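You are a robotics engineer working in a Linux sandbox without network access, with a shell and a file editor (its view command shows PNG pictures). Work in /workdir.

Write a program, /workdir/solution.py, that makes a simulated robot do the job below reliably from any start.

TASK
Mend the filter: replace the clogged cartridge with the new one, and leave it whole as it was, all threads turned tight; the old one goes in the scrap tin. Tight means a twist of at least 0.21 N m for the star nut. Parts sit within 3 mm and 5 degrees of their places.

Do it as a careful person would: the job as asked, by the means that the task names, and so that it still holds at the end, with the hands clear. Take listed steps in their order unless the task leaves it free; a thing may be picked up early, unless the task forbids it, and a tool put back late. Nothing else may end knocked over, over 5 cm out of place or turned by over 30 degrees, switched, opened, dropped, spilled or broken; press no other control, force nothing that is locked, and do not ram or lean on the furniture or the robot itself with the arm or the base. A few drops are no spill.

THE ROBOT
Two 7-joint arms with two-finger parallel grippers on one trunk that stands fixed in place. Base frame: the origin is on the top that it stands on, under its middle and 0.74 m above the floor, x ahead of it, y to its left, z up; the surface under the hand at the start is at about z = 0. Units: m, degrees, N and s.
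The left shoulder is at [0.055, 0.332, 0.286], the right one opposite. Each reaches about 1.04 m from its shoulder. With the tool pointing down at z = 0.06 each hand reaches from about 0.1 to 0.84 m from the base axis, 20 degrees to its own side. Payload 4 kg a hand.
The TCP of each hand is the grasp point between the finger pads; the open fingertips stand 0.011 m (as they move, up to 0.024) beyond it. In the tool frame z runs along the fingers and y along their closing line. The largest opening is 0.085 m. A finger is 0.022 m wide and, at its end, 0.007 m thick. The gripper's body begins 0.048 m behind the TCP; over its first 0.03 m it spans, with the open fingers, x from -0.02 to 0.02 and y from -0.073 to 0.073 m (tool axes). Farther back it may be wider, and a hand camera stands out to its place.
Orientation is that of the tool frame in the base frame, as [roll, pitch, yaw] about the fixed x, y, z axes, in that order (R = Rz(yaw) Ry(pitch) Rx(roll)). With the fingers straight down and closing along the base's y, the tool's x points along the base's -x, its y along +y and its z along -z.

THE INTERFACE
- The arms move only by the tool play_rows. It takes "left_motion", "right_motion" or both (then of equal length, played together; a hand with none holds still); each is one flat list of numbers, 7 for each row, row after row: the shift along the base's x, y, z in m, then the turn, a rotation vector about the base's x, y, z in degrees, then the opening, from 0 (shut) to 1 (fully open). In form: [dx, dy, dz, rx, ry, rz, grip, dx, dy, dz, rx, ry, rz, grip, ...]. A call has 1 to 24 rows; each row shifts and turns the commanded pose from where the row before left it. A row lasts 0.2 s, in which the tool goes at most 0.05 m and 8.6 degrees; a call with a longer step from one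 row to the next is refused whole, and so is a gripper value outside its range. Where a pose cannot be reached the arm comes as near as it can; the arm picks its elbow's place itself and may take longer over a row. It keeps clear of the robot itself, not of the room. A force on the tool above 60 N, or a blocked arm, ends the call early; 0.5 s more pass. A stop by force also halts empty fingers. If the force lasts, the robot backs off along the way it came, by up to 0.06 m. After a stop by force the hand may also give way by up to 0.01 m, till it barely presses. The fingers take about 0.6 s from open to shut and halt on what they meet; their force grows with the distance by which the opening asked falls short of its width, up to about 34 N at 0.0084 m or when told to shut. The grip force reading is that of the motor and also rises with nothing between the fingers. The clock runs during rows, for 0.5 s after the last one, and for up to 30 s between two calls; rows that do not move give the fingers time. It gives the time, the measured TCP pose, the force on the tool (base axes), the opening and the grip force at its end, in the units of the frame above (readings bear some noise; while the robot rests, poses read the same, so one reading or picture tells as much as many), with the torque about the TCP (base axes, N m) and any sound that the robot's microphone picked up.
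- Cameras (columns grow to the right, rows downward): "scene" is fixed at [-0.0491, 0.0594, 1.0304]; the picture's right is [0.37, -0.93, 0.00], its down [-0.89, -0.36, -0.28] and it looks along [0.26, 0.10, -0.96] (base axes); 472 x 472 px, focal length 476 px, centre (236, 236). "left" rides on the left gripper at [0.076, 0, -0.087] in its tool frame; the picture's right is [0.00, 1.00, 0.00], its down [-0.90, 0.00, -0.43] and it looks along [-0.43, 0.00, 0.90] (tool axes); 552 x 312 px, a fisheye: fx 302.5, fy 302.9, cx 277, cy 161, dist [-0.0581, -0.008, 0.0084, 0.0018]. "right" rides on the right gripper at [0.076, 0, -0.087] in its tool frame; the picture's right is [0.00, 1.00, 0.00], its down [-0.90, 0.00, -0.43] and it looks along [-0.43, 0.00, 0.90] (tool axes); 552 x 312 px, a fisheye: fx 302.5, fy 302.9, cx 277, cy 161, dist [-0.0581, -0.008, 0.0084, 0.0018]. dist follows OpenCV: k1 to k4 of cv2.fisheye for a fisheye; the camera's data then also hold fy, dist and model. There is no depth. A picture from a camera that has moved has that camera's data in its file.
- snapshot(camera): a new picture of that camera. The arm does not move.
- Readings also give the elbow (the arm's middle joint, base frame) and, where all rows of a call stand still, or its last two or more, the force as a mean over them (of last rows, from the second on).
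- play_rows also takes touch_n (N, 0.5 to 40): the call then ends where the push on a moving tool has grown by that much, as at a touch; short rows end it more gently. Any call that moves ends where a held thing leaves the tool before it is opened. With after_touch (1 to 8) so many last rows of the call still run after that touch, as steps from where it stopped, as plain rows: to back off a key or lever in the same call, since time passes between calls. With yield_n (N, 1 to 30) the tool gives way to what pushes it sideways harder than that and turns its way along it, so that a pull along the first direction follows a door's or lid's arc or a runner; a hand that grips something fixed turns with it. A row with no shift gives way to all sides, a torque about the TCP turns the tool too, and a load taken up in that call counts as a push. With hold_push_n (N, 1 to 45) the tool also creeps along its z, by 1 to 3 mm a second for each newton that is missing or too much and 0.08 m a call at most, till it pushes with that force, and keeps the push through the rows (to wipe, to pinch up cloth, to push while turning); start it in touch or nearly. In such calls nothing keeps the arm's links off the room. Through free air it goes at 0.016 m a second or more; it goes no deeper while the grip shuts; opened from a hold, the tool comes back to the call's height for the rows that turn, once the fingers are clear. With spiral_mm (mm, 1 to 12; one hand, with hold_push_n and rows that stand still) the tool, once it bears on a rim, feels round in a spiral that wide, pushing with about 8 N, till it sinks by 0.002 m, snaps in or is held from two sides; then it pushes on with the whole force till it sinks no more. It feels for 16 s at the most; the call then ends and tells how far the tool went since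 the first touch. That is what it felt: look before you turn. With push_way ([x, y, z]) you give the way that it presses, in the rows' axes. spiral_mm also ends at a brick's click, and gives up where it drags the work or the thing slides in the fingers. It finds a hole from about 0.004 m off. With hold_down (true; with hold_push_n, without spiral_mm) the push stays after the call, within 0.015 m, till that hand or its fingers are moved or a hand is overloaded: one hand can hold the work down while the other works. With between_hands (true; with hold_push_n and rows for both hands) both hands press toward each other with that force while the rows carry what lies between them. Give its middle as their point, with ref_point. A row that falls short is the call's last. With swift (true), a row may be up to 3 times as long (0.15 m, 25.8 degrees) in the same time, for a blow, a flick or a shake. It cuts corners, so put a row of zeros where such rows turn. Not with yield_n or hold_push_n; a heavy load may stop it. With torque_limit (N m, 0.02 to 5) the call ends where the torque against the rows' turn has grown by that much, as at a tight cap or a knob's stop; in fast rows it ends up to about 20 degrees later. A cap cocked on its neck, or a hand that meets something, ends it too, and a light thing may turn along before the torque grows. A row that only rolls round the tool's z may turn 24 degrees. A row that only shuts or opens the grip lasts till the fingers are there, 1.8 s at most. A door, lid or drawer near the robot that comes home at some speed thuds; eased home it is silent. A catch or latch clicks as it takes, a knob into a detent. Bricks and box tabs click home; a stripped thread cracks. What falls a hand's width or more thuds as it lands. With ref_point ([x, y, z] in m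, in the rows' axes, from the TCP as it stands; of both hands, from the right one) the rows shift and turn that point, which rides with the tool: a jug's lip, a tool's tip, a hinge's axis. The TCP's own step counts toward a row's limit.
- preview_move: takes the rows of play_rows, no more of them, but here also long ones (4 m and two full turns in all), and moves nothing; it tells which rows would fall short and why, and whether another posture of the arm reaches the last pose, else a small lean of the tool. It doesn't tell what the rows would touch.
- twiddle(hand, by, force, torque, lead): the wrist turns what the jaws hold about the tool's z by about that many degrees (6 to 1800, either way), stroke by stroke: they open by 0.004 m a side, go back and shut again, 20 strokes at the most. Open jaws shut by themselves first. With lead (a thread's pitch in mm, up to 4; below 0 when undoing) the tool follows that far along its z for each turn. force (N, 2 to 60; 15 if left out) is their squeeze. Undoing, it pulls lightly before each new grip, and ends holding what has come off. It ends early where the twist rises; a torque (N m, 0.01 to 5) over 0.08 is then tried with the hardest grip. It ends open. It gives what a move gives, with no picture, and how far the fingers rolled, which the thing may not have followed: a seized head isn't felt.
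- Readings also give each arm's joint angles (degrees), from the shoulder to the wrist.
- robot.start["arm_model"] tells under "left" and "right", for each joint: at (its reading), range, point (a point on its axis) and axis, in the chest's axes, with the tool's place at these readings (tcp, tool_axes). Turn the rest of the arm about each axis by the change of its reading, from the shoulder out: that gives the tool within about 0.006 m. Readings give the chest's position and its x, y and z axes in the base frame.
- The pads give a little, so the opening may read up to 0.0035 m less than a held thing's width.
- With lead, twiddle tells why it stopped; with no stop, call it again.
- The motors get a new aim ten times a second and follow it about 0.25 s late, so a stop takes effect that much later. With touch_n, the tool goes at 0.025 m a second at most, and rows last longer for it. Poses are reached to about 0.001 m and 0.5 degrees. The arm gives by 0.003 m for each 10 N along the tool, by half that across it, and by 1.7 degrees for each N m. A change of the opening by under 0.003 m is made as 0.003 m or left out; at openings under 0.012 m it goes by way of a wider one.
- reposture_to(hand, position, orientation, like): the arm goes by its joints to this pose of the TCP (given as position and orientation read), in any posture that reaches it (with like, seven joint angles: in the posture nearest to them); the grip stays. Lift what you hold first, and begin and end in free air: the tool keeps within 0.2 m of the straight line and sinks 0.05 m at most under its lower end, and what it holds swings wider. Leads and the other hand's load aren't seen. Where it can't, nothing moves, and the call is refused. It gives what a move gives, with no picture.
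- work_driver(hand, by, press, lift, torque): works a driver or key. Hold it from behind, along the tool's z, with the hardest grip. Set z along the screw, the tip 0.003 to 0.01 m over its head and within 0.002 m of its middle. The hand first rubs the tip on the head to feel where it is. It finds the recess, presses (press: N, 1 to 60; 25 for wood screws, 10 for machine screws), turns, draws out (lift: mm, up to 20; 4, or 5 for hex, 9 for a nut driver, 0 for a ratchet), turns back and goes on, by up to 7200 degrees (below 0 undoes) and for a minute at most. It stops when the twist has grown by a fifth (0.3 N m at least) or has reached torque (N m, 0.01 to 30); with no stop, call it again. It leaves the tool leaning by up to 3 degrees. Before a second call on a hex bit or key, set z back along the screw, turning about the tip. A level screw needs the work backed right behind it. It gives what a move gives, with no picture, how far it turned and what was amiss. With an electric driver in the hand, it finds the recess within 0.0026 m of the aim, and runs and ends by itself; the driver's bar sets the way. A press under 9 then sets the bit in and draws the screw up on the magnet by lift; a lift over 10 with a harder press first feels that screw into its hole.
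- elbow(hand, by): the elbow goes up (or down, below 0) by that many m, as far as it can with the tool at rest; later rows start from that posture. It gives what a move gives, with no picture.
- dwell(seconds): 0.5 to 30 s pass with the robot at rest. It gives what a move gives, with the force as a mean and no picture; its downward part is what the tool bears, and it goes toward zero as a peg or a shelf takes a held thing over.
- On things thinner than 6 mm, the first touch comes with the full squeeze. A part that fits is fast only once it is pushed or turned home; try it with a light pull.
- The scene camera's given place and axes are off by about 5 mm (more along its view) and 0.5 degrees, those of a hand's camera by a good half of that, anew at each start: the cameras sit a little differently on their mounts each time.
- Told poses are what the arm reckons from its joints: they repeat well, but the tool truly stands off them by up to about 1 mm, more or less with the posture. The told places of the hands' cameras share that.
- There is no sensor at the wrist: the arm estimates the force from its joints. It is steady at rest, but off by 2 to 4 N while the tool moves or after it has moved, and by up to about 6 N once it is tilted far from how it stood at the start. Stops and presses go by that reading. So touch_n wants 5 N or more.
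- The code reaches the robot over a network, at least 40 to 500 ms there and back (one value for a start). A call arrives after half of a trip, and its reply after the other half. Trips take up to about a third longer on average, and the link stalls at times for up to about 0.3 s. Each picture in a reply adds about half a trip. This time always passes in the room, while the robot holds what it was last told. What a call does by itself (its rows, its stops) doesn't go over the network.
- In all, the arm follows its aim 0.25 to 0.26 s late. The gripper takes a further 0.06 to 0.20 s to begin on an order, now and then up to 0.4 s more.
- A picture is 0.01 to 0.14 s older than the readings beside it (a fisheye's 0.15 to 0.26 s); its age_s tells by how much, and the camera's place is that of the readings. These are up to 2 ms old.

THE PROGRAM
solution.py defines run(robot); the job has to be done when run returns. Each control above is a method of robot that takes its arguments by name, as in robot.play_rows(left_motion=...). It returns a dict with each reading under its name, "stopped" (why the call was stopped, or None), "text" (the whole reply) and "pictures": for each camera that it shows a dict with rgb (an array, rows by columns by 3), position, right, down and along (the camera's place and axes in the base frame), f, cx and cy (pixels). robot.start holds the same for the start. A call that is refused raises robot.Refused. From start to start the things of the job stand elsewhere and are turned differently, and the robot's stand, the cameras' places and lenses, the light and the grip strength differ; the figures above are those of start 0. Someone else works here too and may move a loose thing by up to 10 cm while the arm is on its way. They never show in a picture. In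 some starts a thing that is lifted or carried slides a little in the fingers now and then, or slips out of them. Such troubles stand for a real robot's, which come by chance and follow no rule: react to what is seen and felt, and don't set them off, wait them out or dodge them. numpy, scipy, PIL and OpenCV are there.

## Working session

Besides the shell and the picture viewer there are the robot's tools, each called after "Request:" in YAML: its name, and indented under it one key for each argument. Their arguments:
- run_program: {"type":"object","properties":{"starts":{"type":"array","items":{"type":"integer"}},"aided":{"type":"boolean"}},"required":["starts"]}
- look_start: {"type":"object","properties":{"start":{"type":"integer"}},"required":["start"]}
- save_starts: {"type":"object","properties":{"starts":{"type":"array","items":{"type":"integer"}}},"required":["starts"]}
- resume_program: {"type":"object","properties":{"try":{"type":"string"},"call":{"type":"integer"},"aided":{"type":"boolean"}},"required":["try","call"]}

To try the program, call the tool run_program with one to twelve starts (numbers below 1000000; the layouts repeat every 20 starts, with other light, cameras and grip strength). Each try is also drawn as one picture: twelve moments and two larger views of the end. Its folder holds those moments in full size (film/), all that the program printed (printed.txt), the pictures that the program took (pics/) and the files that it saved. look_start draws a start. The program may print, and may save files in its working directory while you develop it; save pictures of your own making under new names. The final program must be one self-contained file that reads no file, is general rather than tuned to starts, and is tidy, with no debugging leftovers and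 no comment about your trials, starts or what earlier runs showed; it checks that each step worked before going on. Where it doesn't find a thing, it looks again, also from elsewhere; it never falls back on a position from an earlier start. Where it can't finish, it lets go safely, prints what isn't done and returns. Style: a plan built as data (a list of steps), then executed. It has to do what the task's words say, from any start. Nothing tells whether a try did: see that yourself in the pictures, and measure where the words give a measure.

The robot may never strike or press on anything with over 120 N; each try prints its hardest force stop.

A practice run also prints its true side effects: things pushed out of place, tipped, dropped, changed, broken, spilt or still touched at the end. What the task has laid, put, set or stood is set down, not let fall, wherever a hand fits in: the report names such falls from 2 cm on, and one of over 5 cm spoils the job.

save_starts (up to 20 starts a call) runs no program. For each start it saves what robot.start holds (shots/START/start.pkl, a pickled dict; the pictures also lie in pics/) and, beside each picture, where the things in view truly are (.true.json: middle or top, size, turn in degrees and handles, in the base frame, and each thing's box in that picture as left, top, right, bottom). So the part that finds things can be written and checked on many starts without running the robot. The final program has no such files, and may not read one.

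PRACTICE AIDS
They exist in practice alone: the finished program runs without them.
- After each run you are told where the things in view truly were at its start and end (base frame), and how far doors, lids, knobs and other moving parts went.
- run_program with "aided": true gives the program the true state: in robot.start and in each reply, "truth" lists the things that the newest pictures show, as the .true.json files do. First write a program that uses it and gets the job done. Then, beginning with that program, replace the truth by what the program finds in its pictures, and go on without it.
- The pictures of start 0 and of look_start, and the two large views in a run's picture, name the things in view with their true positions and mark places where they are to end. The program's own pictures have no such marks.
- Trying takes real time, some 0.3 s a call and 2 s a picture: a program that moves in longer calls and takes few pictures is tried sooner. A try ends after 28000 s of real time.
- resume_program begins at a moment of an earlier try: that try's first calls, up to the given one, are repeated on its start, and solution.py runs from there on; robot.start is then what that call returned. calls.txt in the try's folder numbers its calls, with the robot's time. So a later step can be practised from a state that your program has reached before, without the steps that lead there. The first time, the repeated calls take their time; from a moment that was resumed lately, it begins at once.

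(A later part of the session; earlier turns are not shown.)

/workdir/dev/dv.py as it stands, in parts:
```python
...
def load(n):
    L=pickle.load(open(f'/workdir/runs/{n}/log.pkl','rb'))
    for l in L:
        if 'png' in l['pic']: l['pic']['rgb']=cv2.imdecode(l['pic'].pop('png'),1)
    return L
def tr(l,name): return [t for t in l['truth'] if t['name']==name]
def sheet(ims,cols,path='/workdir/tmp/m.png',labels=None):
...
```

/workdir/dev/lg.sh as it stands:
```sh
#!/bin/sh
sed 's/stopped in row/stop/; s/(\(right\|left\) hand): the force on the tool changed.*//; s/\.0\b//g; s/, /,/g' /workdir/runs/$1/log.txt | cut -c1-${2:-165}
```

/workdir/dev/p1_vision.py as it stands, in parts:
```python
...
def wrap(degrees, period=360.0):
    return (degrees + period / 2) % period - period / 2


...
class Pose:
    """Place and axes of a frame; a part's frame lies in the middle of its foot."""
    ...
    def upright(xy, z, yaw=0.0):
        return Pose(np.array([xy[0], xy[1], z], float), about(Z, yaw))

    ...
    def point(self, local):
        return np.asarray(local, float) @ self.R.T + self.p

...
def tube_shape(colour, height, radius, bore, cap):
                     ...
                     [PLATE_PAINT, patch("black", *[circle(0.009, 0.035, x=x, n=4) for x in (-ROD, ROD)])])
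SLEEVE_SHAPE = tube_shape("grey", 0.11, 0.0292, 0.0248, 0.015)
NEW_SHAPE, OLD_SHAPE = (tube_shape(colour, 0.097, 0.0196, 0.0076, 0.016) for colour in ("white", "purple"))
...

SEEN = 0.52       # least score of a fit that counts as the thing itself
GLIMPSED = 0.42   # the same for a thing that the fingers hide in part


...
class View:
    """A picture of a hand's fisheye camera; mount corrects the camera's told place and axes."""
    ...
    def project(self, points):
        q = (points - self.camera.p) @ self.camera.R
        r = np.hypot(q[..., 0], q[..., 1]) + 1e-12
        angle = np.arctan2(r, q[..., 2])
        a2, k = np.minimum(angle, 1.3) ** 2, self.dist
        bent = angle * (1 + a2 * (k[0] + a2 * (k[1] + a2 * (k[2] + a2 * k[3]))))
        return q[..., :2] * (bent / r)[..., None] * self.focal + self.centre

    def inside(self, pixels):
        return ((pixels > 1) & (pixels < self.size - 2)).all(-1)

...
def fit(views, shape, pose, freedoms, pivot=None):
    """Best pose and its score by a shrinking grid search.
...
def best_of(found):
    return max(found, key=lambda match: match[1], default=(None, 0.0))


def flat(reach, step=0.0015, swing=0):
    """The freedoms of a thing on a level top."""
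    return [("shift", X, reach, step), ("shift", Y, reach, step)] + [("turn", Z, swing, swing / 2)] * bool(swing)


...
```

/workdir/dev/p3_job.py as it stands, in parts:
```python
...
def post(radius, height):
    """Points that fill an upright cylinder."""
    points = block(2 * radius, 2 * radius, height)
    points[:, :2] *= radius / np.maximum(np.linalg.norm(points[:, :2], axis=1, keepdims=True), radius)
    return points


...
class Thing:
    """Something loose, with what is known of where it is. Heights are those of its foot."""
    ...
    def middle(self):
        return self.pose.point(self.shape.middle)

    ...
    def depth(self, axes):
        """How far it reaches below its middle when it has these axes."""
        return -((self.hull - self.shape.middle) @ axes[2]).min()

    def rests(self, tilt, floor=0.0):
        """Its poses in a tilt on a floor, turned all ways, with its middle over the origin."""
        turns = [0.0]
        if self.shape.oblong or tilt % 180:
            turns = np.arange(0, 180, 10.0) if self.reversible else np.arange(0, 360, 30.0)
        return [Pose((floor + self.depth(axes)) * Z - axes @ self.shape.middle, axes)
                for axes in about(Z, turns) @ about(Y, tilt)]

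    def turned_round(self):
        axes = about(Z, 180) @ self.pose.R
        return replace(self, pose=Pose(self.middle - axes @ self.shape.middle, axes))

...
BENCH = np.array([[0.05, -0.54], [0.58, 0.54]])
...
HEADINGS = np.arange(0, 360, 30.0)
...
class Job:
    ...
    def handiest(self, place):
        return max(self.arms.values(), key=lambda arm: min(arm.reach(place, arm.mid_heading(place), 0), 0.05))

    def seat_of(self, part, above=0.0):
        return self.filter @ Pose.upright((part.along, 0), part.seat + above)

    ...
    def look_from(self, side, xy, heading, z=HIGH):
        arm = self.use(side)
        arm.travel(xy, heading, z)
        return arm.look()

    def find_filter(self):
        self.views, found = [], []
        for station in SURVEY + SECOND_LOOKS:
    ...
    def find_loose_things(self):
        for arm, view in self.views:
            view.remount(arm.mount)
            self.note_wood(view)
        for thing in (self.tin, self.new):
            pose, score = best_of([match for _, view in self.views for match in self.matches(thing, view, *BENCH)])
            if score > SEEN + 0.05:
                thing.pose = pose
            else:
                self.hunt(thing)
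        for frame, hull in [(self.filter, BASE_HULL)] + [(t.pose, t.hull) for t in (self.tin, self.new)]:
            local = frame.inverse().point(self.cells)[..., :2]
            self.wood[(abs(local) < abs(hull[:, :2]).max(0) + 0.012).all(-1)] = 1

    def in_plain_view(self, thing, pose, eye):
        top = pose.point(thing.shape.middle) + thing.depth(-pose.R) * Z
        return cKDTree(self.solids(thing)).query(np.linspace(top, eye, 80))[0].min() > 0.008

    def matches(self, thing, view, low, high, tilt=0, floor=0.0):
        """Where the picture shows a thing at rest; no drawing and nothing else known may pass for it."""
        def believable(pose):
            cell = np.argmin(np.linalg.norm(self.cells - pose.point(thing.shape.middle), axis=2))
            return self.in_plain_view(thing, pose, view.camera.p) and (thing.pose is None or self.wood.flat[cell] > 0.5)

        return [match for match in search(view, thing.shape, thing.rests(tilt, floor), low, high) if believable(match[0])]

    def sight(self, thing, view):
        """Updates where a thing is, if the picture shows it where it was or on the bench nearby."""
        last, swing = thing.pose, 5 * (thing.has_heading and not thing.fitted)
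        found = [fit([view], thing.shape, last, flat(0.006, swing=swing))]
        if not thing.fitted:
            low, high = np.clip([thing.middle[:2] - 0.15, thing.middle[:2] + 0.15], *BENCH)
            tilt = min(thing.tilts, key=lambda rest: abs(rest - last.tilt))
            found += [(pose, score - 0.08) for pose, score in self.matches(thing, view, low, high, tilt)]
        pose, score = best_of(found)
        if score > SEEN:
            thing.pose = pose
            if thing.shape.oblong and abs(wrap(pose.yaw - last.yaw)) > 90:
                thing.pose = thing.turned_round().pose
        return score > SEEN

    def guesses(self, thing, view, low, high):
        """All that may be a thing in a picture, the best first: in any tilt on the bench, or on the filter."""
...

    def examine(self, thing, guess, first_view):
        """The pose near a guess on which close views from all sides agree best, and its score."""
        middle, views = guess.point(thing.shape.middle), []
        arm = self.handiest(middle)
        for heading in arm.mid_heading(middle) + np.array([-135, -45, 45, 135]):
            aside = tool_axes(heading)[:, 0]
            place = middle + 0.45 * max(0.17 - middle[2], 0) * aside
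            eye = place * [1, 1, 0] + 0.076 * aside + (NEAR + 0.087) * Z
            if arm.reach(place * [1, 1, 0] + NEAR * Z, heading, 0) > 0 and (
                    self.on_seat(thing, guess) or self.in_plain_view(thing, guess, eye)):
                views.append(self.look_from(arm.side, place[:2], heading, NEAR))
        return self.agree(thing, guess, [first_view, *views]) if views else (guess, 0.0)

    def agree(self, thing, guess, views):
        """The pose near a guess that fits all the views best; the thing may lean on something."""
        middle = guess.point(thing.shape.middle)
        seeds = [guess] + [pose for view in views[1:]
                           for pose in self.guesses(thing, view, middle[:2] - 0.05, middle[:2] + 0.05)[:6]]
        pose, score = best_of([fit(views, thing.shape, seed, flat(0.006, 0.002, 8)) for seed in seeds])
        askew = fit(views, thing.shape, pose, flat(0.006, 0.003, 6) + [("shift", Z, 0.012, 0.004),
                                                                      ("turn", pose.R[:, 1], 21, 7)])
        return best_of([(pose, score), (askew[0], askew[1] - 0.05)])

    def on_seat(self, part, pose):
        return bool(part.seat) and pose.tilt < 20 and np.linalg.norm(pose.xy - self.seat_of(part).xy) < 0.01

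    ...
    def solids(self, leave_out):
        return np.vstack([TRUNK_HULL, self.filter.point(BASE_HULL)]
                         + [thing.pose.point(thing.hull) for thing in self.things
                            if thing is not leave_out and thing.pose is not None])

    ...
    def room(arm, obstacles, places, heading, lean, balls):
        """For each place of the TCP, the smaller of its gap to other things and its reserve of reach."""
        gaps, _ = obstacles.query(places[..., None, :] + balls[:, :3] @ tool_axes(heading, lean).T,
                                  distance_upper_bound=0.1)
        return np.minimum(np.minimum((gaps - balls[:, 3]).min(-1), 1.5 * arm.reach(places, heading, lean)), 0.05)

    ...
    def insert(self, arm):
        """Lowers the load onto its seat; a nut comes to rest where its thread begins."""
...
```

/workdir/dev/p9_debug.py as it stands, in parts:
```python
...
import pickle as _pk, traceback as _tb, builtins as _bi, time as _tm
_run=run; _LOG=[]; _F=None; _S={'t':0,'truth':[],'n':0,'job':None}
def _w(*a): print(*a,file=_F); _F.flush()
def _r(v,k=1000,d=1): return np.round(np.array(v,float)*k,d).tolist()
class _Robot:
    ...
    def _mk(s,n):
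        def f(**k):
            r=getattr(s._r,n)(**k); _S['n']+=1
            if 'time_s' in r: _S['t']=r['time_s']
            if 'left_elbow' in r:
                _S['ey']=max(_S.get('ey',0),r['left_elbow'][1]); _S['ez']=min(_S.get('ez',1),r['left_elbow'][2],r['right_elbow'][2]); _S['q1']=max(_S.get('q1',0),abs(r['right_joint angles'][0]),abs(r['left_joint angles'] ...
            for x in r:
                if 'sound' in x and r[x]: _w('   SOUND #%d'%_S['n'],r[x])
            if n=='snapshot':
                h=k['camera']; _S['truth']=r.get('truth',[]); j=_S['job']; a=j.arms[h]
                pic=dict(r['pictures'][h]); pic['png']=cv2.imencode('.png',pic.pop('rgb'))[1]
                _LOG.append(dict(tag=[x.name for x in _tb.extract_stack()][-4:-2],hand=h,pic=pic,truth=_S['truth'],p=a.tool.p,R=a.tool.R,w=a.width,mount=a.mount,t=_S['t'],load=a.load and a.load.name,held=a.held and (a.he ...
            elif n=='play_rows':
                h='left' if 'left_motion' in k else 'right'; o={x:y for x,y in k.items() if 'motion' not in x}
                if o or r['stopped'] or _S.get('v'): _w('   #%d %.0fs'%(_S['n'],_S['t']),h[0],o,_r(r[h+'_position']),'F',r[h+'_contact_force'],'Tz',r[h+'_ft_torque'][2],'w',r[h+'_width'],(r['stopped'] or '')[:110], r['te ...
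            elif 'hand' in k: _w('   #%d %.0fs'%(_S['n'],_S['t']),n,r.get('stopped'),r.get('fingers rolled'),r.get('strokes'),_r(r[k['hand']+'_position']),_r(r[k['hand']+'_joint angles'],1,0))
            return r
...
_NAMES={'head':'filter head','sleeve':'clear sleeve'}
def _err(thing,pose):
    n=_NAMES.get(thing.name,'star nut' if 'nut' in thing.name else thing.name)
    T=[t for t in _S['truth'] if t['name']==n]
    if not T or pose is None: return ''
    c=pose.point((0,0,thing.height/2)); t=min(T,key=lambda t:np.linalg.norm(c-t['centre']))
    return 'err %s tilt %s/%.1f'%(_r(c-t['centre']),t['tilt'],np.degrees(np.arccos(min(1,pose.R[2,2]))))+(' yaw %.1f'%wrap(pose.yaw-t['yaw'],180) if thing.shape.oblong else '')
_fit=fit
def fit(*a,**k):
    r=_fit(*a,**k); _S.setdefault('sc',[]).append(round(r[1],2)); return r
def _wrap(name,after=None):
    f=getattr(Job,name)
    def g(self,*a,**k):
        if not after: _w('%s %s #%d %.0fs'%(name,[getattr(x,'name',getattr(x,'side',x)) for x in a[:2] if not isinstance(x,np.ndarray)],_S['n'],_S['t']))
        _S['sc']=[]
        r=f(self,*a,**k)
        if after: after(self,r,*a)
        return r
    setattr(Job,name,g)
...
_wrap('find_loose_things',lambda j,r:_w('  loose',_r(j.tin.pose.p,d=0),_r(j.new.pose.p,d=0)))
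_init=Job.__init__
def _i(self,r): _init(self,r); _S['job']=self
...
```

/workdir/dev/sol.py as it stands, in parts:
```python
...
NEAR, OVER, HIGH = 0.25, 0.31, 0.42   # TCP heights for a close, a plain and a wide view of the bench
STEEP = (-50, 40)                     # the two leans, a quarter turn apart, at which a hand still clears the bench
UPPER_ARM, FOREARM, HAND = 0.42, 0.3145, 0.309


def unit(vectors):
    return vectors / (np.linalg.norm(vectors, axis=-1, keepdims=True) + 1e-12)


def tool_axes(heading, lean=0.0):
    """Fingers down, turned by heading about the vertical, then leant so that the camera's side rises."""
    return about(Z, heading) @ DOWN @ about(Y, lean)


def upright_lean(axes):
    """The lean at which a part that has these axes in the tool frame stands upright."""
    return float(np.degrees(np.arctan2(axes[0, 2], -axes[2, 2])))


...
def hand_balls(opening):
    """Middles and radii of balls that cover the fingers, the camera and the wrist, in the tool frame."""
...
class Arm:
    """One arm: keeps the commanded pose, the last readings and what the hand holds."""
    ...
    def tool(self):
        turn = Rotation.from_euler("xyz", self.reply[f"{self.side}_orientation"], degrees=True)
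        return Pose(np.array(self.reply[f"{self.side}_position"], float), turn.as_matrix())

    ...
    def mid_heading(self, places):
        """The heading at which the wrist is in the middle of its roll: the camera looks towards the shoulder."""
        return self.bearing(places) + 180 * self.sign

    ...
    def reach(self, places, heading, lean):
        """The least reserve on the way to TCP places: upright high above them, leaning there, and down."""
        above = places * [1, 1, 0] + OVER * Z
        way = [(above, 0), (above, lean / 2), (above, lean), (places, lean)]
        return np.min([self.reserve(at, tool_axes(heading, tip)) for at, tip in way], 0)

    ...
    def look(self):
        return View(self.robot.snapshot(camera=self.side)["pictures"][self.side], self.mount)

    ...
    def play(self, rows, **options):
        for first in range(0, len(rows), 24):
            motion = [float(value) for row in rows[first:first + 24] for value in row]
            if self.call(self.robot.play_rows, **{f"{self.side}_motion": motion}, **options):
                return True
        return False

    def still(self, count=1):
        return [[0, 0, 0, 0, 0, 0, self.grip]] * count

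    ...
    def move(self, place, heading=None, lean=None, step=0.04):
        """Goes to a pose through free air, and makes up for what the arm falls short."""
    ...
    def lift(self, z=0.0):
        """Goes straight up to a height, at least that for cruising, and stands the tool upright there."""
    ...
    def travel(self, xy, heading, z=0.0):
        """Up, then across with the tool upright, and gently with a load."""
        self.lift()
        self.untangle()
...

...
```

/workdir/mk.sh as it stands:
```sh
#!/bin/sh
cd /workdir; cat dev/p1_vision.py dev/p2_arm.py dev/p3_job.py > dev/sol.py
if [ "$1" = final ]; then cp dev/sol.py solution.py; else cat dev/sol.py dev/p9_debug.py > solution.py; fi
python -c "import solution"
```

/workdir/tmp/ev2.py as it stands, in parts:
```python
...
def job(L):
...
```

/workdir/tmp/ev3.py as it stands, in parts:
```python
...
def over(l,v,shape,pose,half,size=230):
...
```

View /workdir/tmp/m.png

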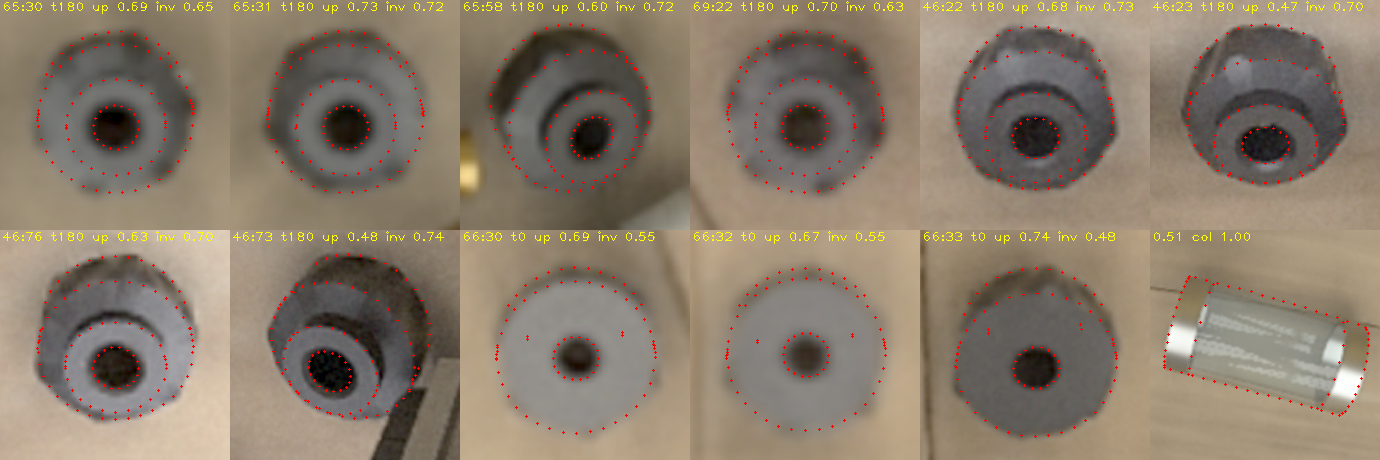

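```bash
cd /workdir; cat > tmp/ev4.py <<'E'
import sys,re; sys.path.insert(0,'/workdir/dev'); sys.path.insert(0,'/workdir/tmp')
from ev2 import *; from ev3 import over
# sleeve outline
L=load('022_start65'); sl=Thing('s',SLEEVE_SHAPE,post(.029,.11)); V=[View(L[i]['pic'],L[i]['mount']) for i in (70,71)]; c=np.array(tr(L[70],'clear sleeve')[0]['centre'])
p,s=best_of([fit(V,SLEEVE_SHAPE,Pose(r.p+c*[1,1,0],r.R),flat(0.003,swing=6)) for r in sl.rests(90)])
for cap in (0.011,0.012,0.013,0.014,0.015):
    print(cap,[round(fit(V,tube_shape('grey',0.11,r,0.0248,cap),p,flat(0.002,swing=2))[1],3) for r in (0.0275,0.028,0.0285,0.029)])
R=[]
for n in sys.argv[1:]:
    L=load(n); J=job(L); by={p.name:p for p in J.things}
    for line in open(f'/workdir/runs/{n}/log.txt'):
        m=re.match(r'DROP (.*) (lift|travel) .*-> \((\[.*\]), (\d+), .*pic (\d+)',line)
        if not m: continue
        p=by[m[1]]; c=np.array(eval(m[3])); i=int(m[5]); p.fitted=False
        if c[2]<0: continue
        V=[View(l['pic'],l['mount']) for l in L[i:i+2]]
        for k,v in enumerate(V):
            G=J.guesses(p,v,*BENCH)
            for g in [g for g in G[:4] if np.linalg.norm(g.point(p.shape.middle)-c)>0.04]:
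                if V[1-k].inside(V[1-k].project(g.p)):
                    R.append((fit(V,p.shape,g,flat(0.006,0.002,8))[1],fit([v],p.shape,g,flat(0.001))[1],p.name[:5],n[-2:],over(L[i+k],v,p.shape,g,0.04 if p.thread else 0.1,170)))
        p.pose=Pose.upright(c,c[2]-p.shape.middle[2]); p.fitted=J.on_seat(p,p.pose)
R.sort(key=lambda r:-r[0]); sheet([r[-1] for r in R[:16]],8,labels=['%.2f %.2f %s %s'%r[:4] for r in R]); print(len(R))
E
python tmp/ev4.py 022_start62 022_start65 022_start66 022_start70
```

```text
0.011 [0.388, 0.402, 0.415, 0.421]
0.012 [0.411, 0.424, 0.435, 0.439]
0.013 [0.449, 0.465, 0.477, 0.482]
0.014 [0.467, 0.485, 0.498, 0.504]
0.015 [0.446, 0.464, 0.481, 0.49]
22
```

View /workdir/tmp/m.png

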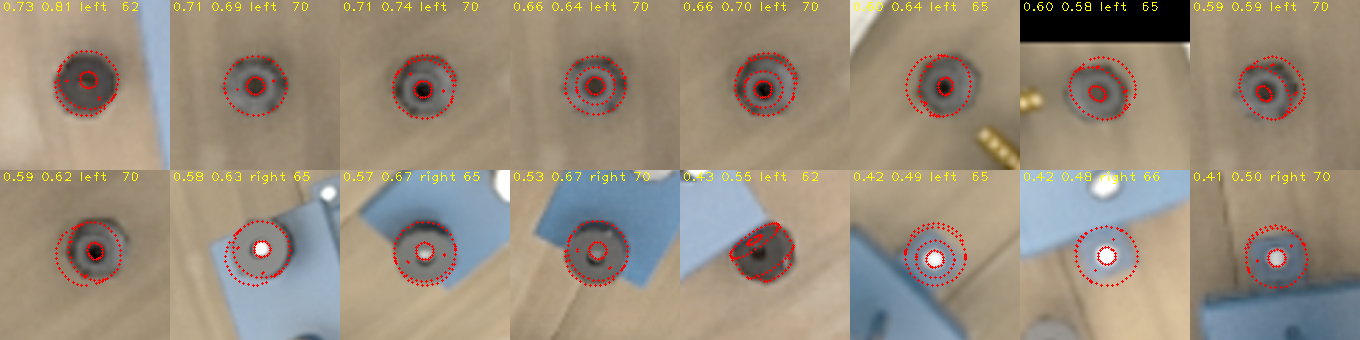

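```bash
cd /workdir/dev; python - <<'E'
s=open('p1_vision.py').read()
s=s.replace('tube_shape("grey", 0.11, 0.0292, 0.0248, 0.015)','tube_shape("grey", 0.11, 0.0292, 0.0248, 0.014)')
s=s.replace('''SEEN = 0.52       # least score of a fit that counts as the thing itself
GLIMPSED = 0.42   # the same for a thing that the fingers hide in part
''','''SEEN = 0.55        # least score of a fit that counts as the thing itself, wherever one picture shows it
CONFIRMED = 0.42   # the same where the thing is expected, or where several pictures agree
''')
open('p1_vision.py','w').write(s)
s=open('p2_arm.py').read().replace('GLIMPSED','CONFIRMED'); open('p2_arm.py','w').write(s)
s=open('p3_job.py').read().replace('GLIMPSED','CONFIRMED')
s=s.replace('''        top = pose.point(thing.shape.middle) + thing.depth(-pose.R) * Z
        return cKDTree(self.solids(thing)).query(np.linspace(top, eye, 80))[0].min() > 0.008
''','''        """Whether no other thing stands where this one would, or between it and the eye."""
        middle = pose.point(thing.shape.middle)
        sightline = np.linspace(middle + thing.depth(-pose.R) * Z, eye, 80)
        return cKDTree(self.solids(thing)).query([middle, *sightline])[0].min() > 0.008
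''')
s=s.replace("if score > SEEN + 0.05:\n                thing.pose = pose","if score > SEEN:\n                thing.pose = pose")
s=s.replace('''            found += [(pose, score - 0.08) for pose, score in self.matches(thing, view, low, high, tilt)]
        pose, score = best_of(found)
        if score > SEEN:
''','''            found += [(pose, score - 0.08) for pose, score in self.matches(thing, view, low, high, tilt)
                      if score > SEEN]
        pose, score = best_of(found)
        if score > CONFIRMED:
''').replace('''                thing.pose = thing.turned_round().pose
        return score > SEEN''','''                thing.pose = thing.turned_round().pose
        return score > CONFIRMED''')
a=s.index('    def examine('); b=s.index('    def agree(')
s=s[:a]+'''    def examine(self, thing, guess, first_view):
        """The pose near a guess on which slanting close views from all sides agree best, and its score."""
        middle, views = guess.point(thing.shape.middle), []
        arm, obstacles = self.handiest(middle), self.obstacles(thing)
        for heading in arm.mid_heading(middle) + np.array([-135, -45, 45, 135]):
            axes = tool_axes(heading)
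            for z in (min(middle[2] + 9 * thing.shape.middle[2], NEAR), NEAR):
                place = np.array([*middle[:2], z]) + 0.45 * max(z - middle[2], 0) * axes[:, 0]
                if self.room(arm, obstacles, place, heading, 0, hand_balls(arm.width)) > 0.02 and (
                        self.on_seat(thing, guess) or self.in_plain_view(thing, guess, place + axes @ EYE)):
                    views.append(self.look_from(arm.side, place[:2], heading, z))
                    break
        return self.agree(thing, guess, [first_view, *views]) if views else (guess, 0.0)

'''+s[b:]
s=s.replace('''        arm.travel(xy, heading, z)
        return arm.look()
''','''        arm.travel(xy, heading, z)
        if z < arm.cruise and not arm.load:
            arm.move(np.array([*xy, z]))
        return arm.look()
''')
s=s.replace('''                    if score > SEEN:
                        thing.pose, thing.fitted''','''                    if score > CONFIRMED:
                        thing.pose, thing.fitted''')
open('p3_job.py','w').write(s)
s=open('p2_arm.py').read()
s=s.replace("UPPER_ARM, FOREARM, HAND = 0.42, 0.3145, 0.309\n","UPPER_ARM, FOREARM, HAND = 0.42, 0.3145, 0.309\nEYE = np.array([0.076, 0.0, -0.087])  # the hand's camera in the tool frame\n")
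open('p2_arm.py','w').write(s)

s=open('p9_debug.py').read()
a=s.index('def _err('); b=s.index('_fit=fit')
s=s[:a]+'''def _err(thing,pose):
    n=_NAMES.get(thing.name,'star nut' if 'nut' in thing.name else thing.name)
    T=[t for t in _S['truth'] if t['name']==n]
    if pose is None: return ''
    if not T: return 'tilt ?/%.0f'%pose.tilt
    c=pose.point(thing.shape.middle); t=min(T,key=lambda t:np.linalg.norm(c-t['centre']))
    return 'err %s tilt %s/%.0f'%(_r(c-t['centre'],d=0),t['tilt'],pose.tilt)+(' yaw %.1f'%wrap(pose.yaw-t['yaw'],180) if thing.shape.oblong else '')
'''+s[b:]
a=s.index('def _wrap('); b=s.index('_init=Job.__init__')
s=s[:a]+'''def _wrap(name,after=None,C=Job):
    f=getattr(C,name); st=isinstance(C.__dict__[name],staticmethod)
    def g(self,*a,**k):
        if not after: _w('%s %s #%d %.0fs'%(name,[getattr(x,'name',getattr(x,'side',x)) for x in a[:1] if not isinstance(x,np.ndarray)],_S['n'],_S['t']))
        _S['sc']=[]
        r=f(*a,**k) if st else f(self,*a,**k)
        if after: after(self,r,*a)
        return r
    setattr(C,name,g)
for _n in ('find_filter','calibrate','find_loose_things','hunt','pick','set_down','insert','unscrew','run_down','tighten','free_hands','give_up'): _wrap(_n)
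_wrap('sight',lambda j,r,t,*a:_w('  sight[%d]'%(len(_LOG)-1),t.name[:9],int(r),_S['sc'][:1],max(_S['sc']),t.pose and _r(t.middle,d=0),_err(t,t.pose)))
_wrap('between_fingers',lambda j,r,a,t:_w('  between[%d]'%(len(_LOG)-1),_S['sc'],_err(t,r)))
_wrap('check_hold',lambda a,r:_w('  hold[%d]'%(len(_LOG)-1),_S['sc'],_r(a.held.p,d=0),'lean %.0f'%upright_lean(a.held.R),_err(a.load,a.tool@a.held),_r(a.joints,1,0)),Arm)
_wrap('choose_grasp',lambda j,r,*a:_w('  grasp',r[0].side,round(r[1]),r[2]))
_wrap('choose_release',lambda j,r,*a:_w('  release',_r(r[0],d=0),r[1:]))
_wrap('land',lambda a,r,*x:_w('  land',_r(r),_r(a.joints,1,0)),Arm)
_wrap('calibrate',lambda j,r,s:_w('  mount',_r(j.arms[s].mount),_r(j.filter.p),round(j.filter.yaw,2),_err(j.head,j.head.pose)))
_wrap('agree',lambda j,r,t,g,v:_w('  agree[%d]'%(len(_LOG)-1),len(v),'views %.2f'%r[1],_r(r[0].point(t.shape.middle),d=0),_err(t,r[0])))
_wrap('tighten',lambda j,r,t:_w('  nut',_S['sc'],_r(t.pose.p),_err(t,t.pose)))
_wrap('find_loose_things',lambda j,r:_w('  loose',_r(j.tin.pose.p,d=0),_r(j.new.pose.p,d=0)))
'''+s[b:]
s=s.replace("if o or r['stopped'] or _S.get('v'):","if (o and list(o)!=['torque_limit'] and not _S.get('q')) or (r['stopped'] and (not o or not _S.get('q'))) or _S.get('v'):")
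s=s.replace("_S={'t':0,","_S={'q':1,'t':0,")
open('p9_debug.py','w').write(s)
E
cat > t4.py <<'E'


# recovery test: the whole job, with the jaws opened on purpose during chosen carries
_travel=Arm.travel; _T={'n':0}
def _tr(self,xy,heading,z=0.0):
    if self.load and abs(upright_lean(self.held.R))<20:
        key=(self.load.name,'on' if np.linalg.norm(np.asarray(xy)-_S['job'].seat_of(self.load).xy)<0.01 else 'off')
        if key in _T['drop']:
            _T['drop'].remove(key); self.lift(); d=np.append(xy-self.aim.xy,0); k=_T['rng'].uniform(0.55,0.9) if key[1]=='off' else _T['rng'].uniform(0.0,0.4)
            rows=self.line(self.aim.p+k*d,step=0.022); self.grip=1.0; rows+=self.line(self.aim.p+0.03*unit(d),step=0.022)
            _w('DROP',key); self.play(rows+self.still(2))
    _travel(self,xy,heading,z)
Arm.travel=_tr
_run0=run
def run(robot):
    seed=int(abs(robot.start['right_position'][0])*1e4+abs(robot.start['left_position'][1])*1e5); _T['rng']=np.random.default_rng(seed)
    _T['drop']=list(DROPS); _run0(robot)
E
cd ..; ./mk.sh; (cat dev/sol.py; echo "DROPS=[('right star nut','off'),('new cartridge','on'),('sleeve','off')]"; cat dev/t4.py dev/p9_debug.py) > solution.py; python -c "import solution"; python tmp/ev2.py 022_start69 022_start67
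```

```text
69 new cartrid 90 [ 0.4  -0.07  0.02] 0/1 0/3 score 0.71 tilt 90 err [-1  0  0]  5+3s
69 right star  180 [ 0.37 -0.15  0.01] 0/9 0/4 score 0.70 tilt 0 err [-1  0  0]  5+2s
67 new cartrid 90 [ 0.36 -0.1   0.02] 0/1 0/1 score 0.68 tilt 90 err [1 0 0]  6+3s
67 right star  45 [0.36 0.14 0.01] 0/4 0/6 score 0.65 tilt 45 err [1 0 0]  8+4s
```

```bash
cd /workdir; python - <<'E'
import sys; sys.path.insert(0,'dev'); sys.path.insert(0,'tmp')
from ev2 import *
J=Job(R)
for a in J.arms.values():
    print(a.side,[[round(float(a.reach(np.array([x,y,0.182]),h,0)),3) for h in (90,270)] for x in (.31,.36) for y in(-.21,0,.16)])
a=J.arms['right']
for y in (0.1,-0.1,-0.25,-0.4):
    print(y,' | '.join(''.join('.+-B'[int(a.reach(np.array([x,y,0.03]),h,40)>0.004)+2*int(a.reach(np.array([x,y,0.03]),h,-50)>0.004)] for h in HEADINGS) for x in (0.15,.25,.35,.45,.55)))
E
```

```text
right [[0.102, 0.102], [0.194, 0.194], [0.082, 0.082], [0.14, 0.14], [0.168, 0.168], [0.061, 0.061]]
left [[0.043, 0.043], [0.194, 0.194], [0.122, 0.122], [0.023, 0.023], [0.168, 0.168], [0.158, 0.158]]
0.1 B-...BB....B | B...-BB....B | -...BB+...+B | -...-++..++B | ............
-0.1 -....------- | ....---..--- | ...---...--- | ...BB.....BB | ...-B+...+B-
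-0.25 ....-------. | ...--------. | ...---..---. | ...B-....-B. | ..-BB...+BB.
-0.4 ..-------... | ..--------.. | ..---..---.. | ..B-....-B-. | ..BB+...BB-.
```

Request:
run_program:
  starts: [62,66,69,70,67,65]
  aided: true

```text
start 62: the program ran to its end; ended at 840 s after 300 calls; force stops 0; side effects: none; picture: runs/024_start62/film.png
truly, at the start (base frame, m): new cartridge middle [0.23, -0.132, 0.049], turned -53.0 degrees; clear sleeve middle [0.36, 0.0, 0.087], turned -90.0 degrees; filter head middle [0.36, 0.0, 0.155], turned -90.0 degrees; star nut middle [0.36, 0.058, 0.163], turned -90.0 degrees; star nut middle [0.36, -0.058, 0.163], turned -90.0 degrees; clogged cartridge middle [0.36, 0.0, 0.087], turned -90.0 degrees; flt scrap top [0.27, 0.266, 0.004], turned -129.0 degrees; scrap tin middle [0.27, 0.266, 0.02], turned -129.0 degrees; wine filter leaflet middle [0.627, -0.107, 0.133], turned -88.0 degrees
truly, at the end (base frame, m): new cartridge middle [0.23, -0.132, 0.049], turned -53.0 degrees; clear sleeve middle [0.76, 0.254, 0.027], turned 180.0 degrees; filter head middle [0.396, -0.42, 0.019], turned 150.0 degrees; star nut middle [0.421, -0.295, 0.009], turned -59.0 degrees; star nut middle [0.396, -0.185, 0.009], turned 146.0 degrees; clogged cartridge middle [0.36, 0.0, 0.087], turned -90.0 degrees; flt scrap top [0.259, 0.275, 0.004], turned -124.0 degrees; scrap tin middle [0.259, 0.275, 0.02], turned -124.0 degrees
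take the right star nut off: the right star nut slipped out of the fingers
take the sleeve off: the sleeve slipped out of the fingers
take the sleeve off: the right arm fell short of its aim
take the sleeve off: the right arm fell short of its aim
take the sleeve off: the right arm fell short of its aim
Not done: take the sleeve off; put the clogged cartridge in the scrap tin; fit the new cartridge; fit the sleeve; fit the head; fit the left star nut; fit the right star nut; tighten the right star nut; tighten the left star nut; take the hands clear

start 66: the program ran to its end; ended at 1116 s after 399 calls; force stops 0; side effects: none; picture: runs/024_start66/film.png
truly, at the start (base frame, m): new cartridge middle [0.357, -0.336, 0.049], turned 169.0 degrees; clear sleeve middle [0.36, 0.0, 0.087], turned -90.0 degrees; filter head middle [0.36, 0.0, 0.155], turned -90.0 degrees; star nut middle [0.36, 0.058, 0.163], turned -90.0 degrees; star nut middle [0.36, -0.058, 0.163], turned -90.0 degrees; clogged cartridge middle [0.36, 0.0, 0.087], turned -90.0 degrees; flt scrap top [0.344, 0.192, 0.004], turned -77.0 degrees; scrap tin middle [0.344, 0.192, 0.02], turned -77.0 degrees
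truly, at the end (base frame, m): new cartridge middle [0.313, -0.411, 0.02], turned -136.0 degrees; clear sleeve middle [0.221, 0.004, 0.055], turned 0.0 degrees; filter head middle [0.496, -0.344, 0.019], turned 150.0 degrees; star nut middle [0.495, -0.22, 0.009], turned -30.0 degrees; star nut middle [0.384, -0.198, 0.009], turned 148.0 degrees; clogged cartridge middle [0.345, 0.198, 0.053], turned -120.0 degrees; flt scrap top [0.344, 0.192, 0.004], turned -77.0 degrees
take the right star nut off: the right star nut slipped out of the fingers
take the sleeve off: the sleeve slipped out of the fingers
fit the new cartridge: the new cartridge slipped out of the fingers
fit the new cartridge: the new cartridge is nowhere to be seen
fit the new cartridge: the right arm fell short of its aim
fit the new cartridge: the right arm fell short of its aim
Not done: fit the new cartridge; fit the sleeve; fit the head; fit the left star nut; fit the right star nut; tighten the right star nut; tighten the left star nut; take the hands clear

start 69: the program ran to its end; ended at 329 s after 112 calls; force stops 0; side effects: none; picture: runs/024_start69/film.png
truly, at the start (base frame, m): new cartridge middle [0.297, -0.189, 0.049], turned 128.0 degrees; clear sleeve middle [0.36, 0.05, 0.087], turned -90.0 degrees; filter head middle [0.36, 0.05, 0.155], turned -90.0 degrees; star nut middle [0.36, 0.108, 0.163], turned -90.0 degrees; star nut middle [0.36, -0.008, 0.163], turned -90.0 degrees; clogged cartridge middle [0.36, 0.05, 0.087], turned -90.0 degrees; flt scrap top [0.297, 0.388, 0.004], turned -88.0 degrees; scrap tin middle [0.297, 0.388, 0.02], turned -88.0 degrees
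truly, at the end (base frame, m): 
take the right star nut off: the right star nut slipped out of the fingers
take the right star nut off: the right arm fell short of its aim
take the right star nut off: the right arm fell short of its aim
take the right star nut off: the right arm fell short of its aim
Not done: take the right star nut off; take the left star nut off; take the head off; take the sleeve off; put the clogged cartridge in the scrap tin; fit the new cartridge; fit the sleeve; fit the head; fit the left star nut; fit the right star nut; tighten the right star nut; tighten the left star nut; take the hands clear

start 70: the program ran to its end; ended at 1229 s after 436 calls; force stops 1, the hardest at 60 N; side effects: none; picture: runs/024_start70/film.png
truly, at the start (base frame, m): new cartridge middle [0.377, -0.256, 0.049], turned -162.0 degrees; clear sleeve middle [0.36, -0.1, 0.087], turned -90.0 degrees; filter head middle [0.36, -0.1, 0.155], turned -90.0 degrees; star nut middle [0.36, -0.042, 0.163], turned -90.0 degrees; star nut middle [0.36, -0.158, 0.163], turned -90.0 degrees; clogged cartridge middle [0.36, -0.1, 0.087], turned -90.0 degrees; flt scrap top [0.304, 0.224, 0.004], turned -65.0 degrees; wine filter leaflet middle [0.585, -0.174, 0.133], turned -101.0 degrees
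truly, at the end (base frame, m): new cartridge middle [0.326, -0.229, 0.049], turned -172.0 degrees; clear sleeve middle [0.234, -0.437, 0.029], turned 74.0 degrees; filter head middle [0.219, 0.031, 0.019], turned -150.0 degrees; star nut middle [0.445, 0.081, 0.009], turned -16.0 degrees; star nut middle [0.438, -0.454, 0.009], turned -9.0 degrees; clogged cartridge middle [0.36, -0.1, 0.087], turned -90.0 degrees; flt scrap top [0.304, 0.217, 0.004], turned -67.0 degrees
take the right star nut off: the right star nut slipped out of the fingers
take the right star nut off: the right star nut is not between the fingers
take the sleeve off: the sleeve slipped out of the fingers
take the sleeve off: the right hand met something on its way
take the sleeve off: the right arm was stopped: stopped in row 13 (right hand): the force on the tool passed its limit at 60 N (the readings are from after the stop); the commanded pose is now the measured one
take the sleeve off: the right hand met something on its way
Not done: take the sleeve off; put the clogged cartridge in the scrap tin; fit the new cartridge; fit the sleeve; fit the head; fit the left star nut; fit the right star nut; tighten the right star nut; tighten the left star nut; take the hands clear

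start 67: the program ran to its end; ended at 597 s after 241 calls; force stops 2, the hardest at 72 N; side effects: loggia flask tipped; loggia flask was pushed out of place; picture: runs/024_start67/film.png
truly, at the start (base frame, m): new cartridge middle [0.444, -0.251, 0.049], turned -138.0 degrees; clear sleeve middle [0.31, 0.05, 0.087], turned -90.0 degrees; filter head middle [0.31, 0.05, 0.155], turned -90.0 degrees; star nut middle [0.31, 0.108, 0.163], turned -90.0 degrees; star nut middle [0.31, -0.008, 0.163], turned -90.0 degrees; clogged cartridge middle [0.31, 0.05, 0.087], turned -90.0 degrees; flt scrap top [0.312, 0.308, 0.004], turned -75.0 degrees; wine filter leaflet middle [0.544, 0.176, 0.133], turned -93.0 degrees; scrap tin middle [0.312, 0.308, 0.02], turned -75.0 degrees
truly, at the end (base frame, m): new cartridge middle [0.444, -0.251, 0.049], turned -138.0 degrees; clear sleeve middle [0.238, -0.138, 0.029], turned -70.0 degrees; filter head middle [0.395, -0.394, 0.019], turned 180.0 degrees; star nut middle [0.346, -0.146, 0.009], turned -66.0 degrees; star nut middle [0.444, -0.16, 0.009], turned -50.0 degrees; clogged cartridge middle [0.31, 0.05, 0.087], turned -90.0 degrees; flt scrap top [0.312, 0.308, 0.004], turned -75.0 degrees; straw wine flask middle [0.668, -0.41, 0.141], turned 133.0 degrees; basket middle [0.57, -0.73, 0.036], turned 90.0 degrees; scrap tin middle [0.312, 0.308, 0.02], turned -75.0 degrees
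take the right star nut off: the right star nut slipped out of the fingers
take the sleeve off: the sleeve slipped out of the fingers
take the sleeve off: the right arm was stopped: stopped in row 13 (right hand): the force on the tool passed its limit at 70 N (the readings are from after the stop); the commanded pose is now the measured one
take the sleeve off: the right arm was stopped: stopped in row 12 (right hand): the force on the tool passed its limit at 72 N (the readings are from after the stop); the commanded pose is now the measured one
take the sleeve off: the right arm refused a move: row 1 steps farther than a row can; nothing moved
Not done: take the sleeve off; put the clogged cartridge in the scrap tin; fit the new cartridge; fit the sleeve; fit the head; fit the left star nut; fit the right star nut; tighten the right star nut; tighten the left star nut; take the hands clear

start 65: the program ran to its end; ended at 899 s after 372 calls; force stops 0; side effects: none; picture: runs/024_start65/film.png
truly, at the start (base frame, m): new cartridge middle [0.37, -0.118, 0.049], turned 159.0 degrees; clear sleeve middle [0.36, 0.1, 0.087], turned -90.0 degrees; filter head middle [0.36, 0.1, 0.155], turned -90.0 degrees; star nut middle [0.36, 0.158, 0.163], turned -90.0 degrees; star nut middle [0.36, 0.042, 0.163], turned -90.0 degrees; clogged cartridge middle [0.36, 0.1, 0.087], turned -90.0 degrees; flt scrap top [0.29, 0.448, 0.004], turned -101.0 degrees
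truly, at the end (base frame, m): new cartridge middle [0.379, -0.091, 0.02], turned -171.0 degrees; clear sleeve middle [0.446, -0.045, 0.055], turned -90.0 degrees; filter head middle [0.444, -0.245, 0.019], turned -180.0 degrees; star nut middle [0.495, -0.12, 0.009], turned -36.0 degrees; star nut middle [0.22, -0.02, 0.009], turned 30.0 degrees; clogged cartridge middle [0.29, 0.44, 0.053], turned 30.0 degrees; flt scrap top [0.29, 0.448, 0.004], turned -101.0 degrees; scrap tin middle [0.29, 0.448, 0.02], turned -101.0 degrees
take the right star nut off: the right star nut slipped out of the fingers
take the sleeve off: the sleeve slipped out of the fingers
fit the new cartridge: the new cartridge slipped out of the fingers
fit the new cartridge: the new cartridge is not between the fingers
fit the new cartridge: the new cartridge is not between the fingers
fit the new cartridge: the new cartridge is not between the fingers
Not done: fit the new cartridge; fit the sleeve; fit the head; fit the left star nut; fit the right star nut; tighten the right star nut; tighten the left star nut; take the hands clear
```

```bash
cd /workdir; for s in 69 67; do echo "== $s"; dev/lg.sh 024_start$s 135 | awk '/DROP/{c++} {a[NR]=$0; if(/DROP/) last=NR} END{for(i=last;i<=NR;i++) print a[i]}' | head -34; done
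```

```text
== 69
DROP ('right star nut','off')
TROUBLE #86 256s the right star nut slipped out of the fingers
free_hands [] #86 256s
hunt ['right star nut'] #87 258s
TROUBLE #97 287s the right arm fell short of its aim
free_hands [] #97 287s
hunt ['right star nut'] #97 287s
TROUBLE #106 309s the right arm fell short of its aim
free_hands [] #106 309s
hunt ['right star nut'] #106 309s
TROUBLE #111 324s the right arm fell short of its aim
give_up [] #111 324s
free_hands [] #111 324s
END 112 calls 329.1 s; cpu 23 elbow y,z 0.5039 0.509 q1 94.3
== 67
DROP ('sleeve','off')
TROUBLE #189 461s the sleeve slipped out of the fingers
free_hands [] #189 461s
hunt ['sleeve'] #189 461s
  agree[45] 5 views 0.09 [525,-439,29] err [287,-301,-0] tilt 90/90
   #215 530s r {} [648.9,-465.1,251.3] F [0.2,2.4,3.2] Tz 0.01 w 0.0853 stop 13 (right hand): the force on the tool passed its limit at
TROUBLE #215 530s the right arm was stopped: stop 13 (right hand): the force on the tool passed its limit at 70 N (the readings are fro
free_hands [] #215 530s
hunt ['sleeve'] #215 530s
  agree[52] 5 views 0.08 [534,-430,29] err [296,-292,-0] tilt 90/90
   #239 597s r {} [653.8,-475.1,251.1] F [0.8,2.7,2.2] Tz -0.07 w 0.0853 stop 12 (right hand): the force on the tool passed its limit a
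TROUBLE #239 597s the right arm was stopped: stop 12 (right hand): the force on the tool passed its limit at 72 N (the readings are fro
free_hands [] #239 597s
hunt ['sleeve'] #239 597s
TROUBLE #239 597s the right arm refused a move: row 1 steps farther than a row can; nothing moved
give_up [] #239 597s
free_hands [] #239 597s
TROUBLE #239 597s the right arm refused a move: row 1 steps farther than a row can; nothing moved
END 239 calls 597 s; cpu 53 elbow y,z 0.406 0.4931 q1 102.3
```

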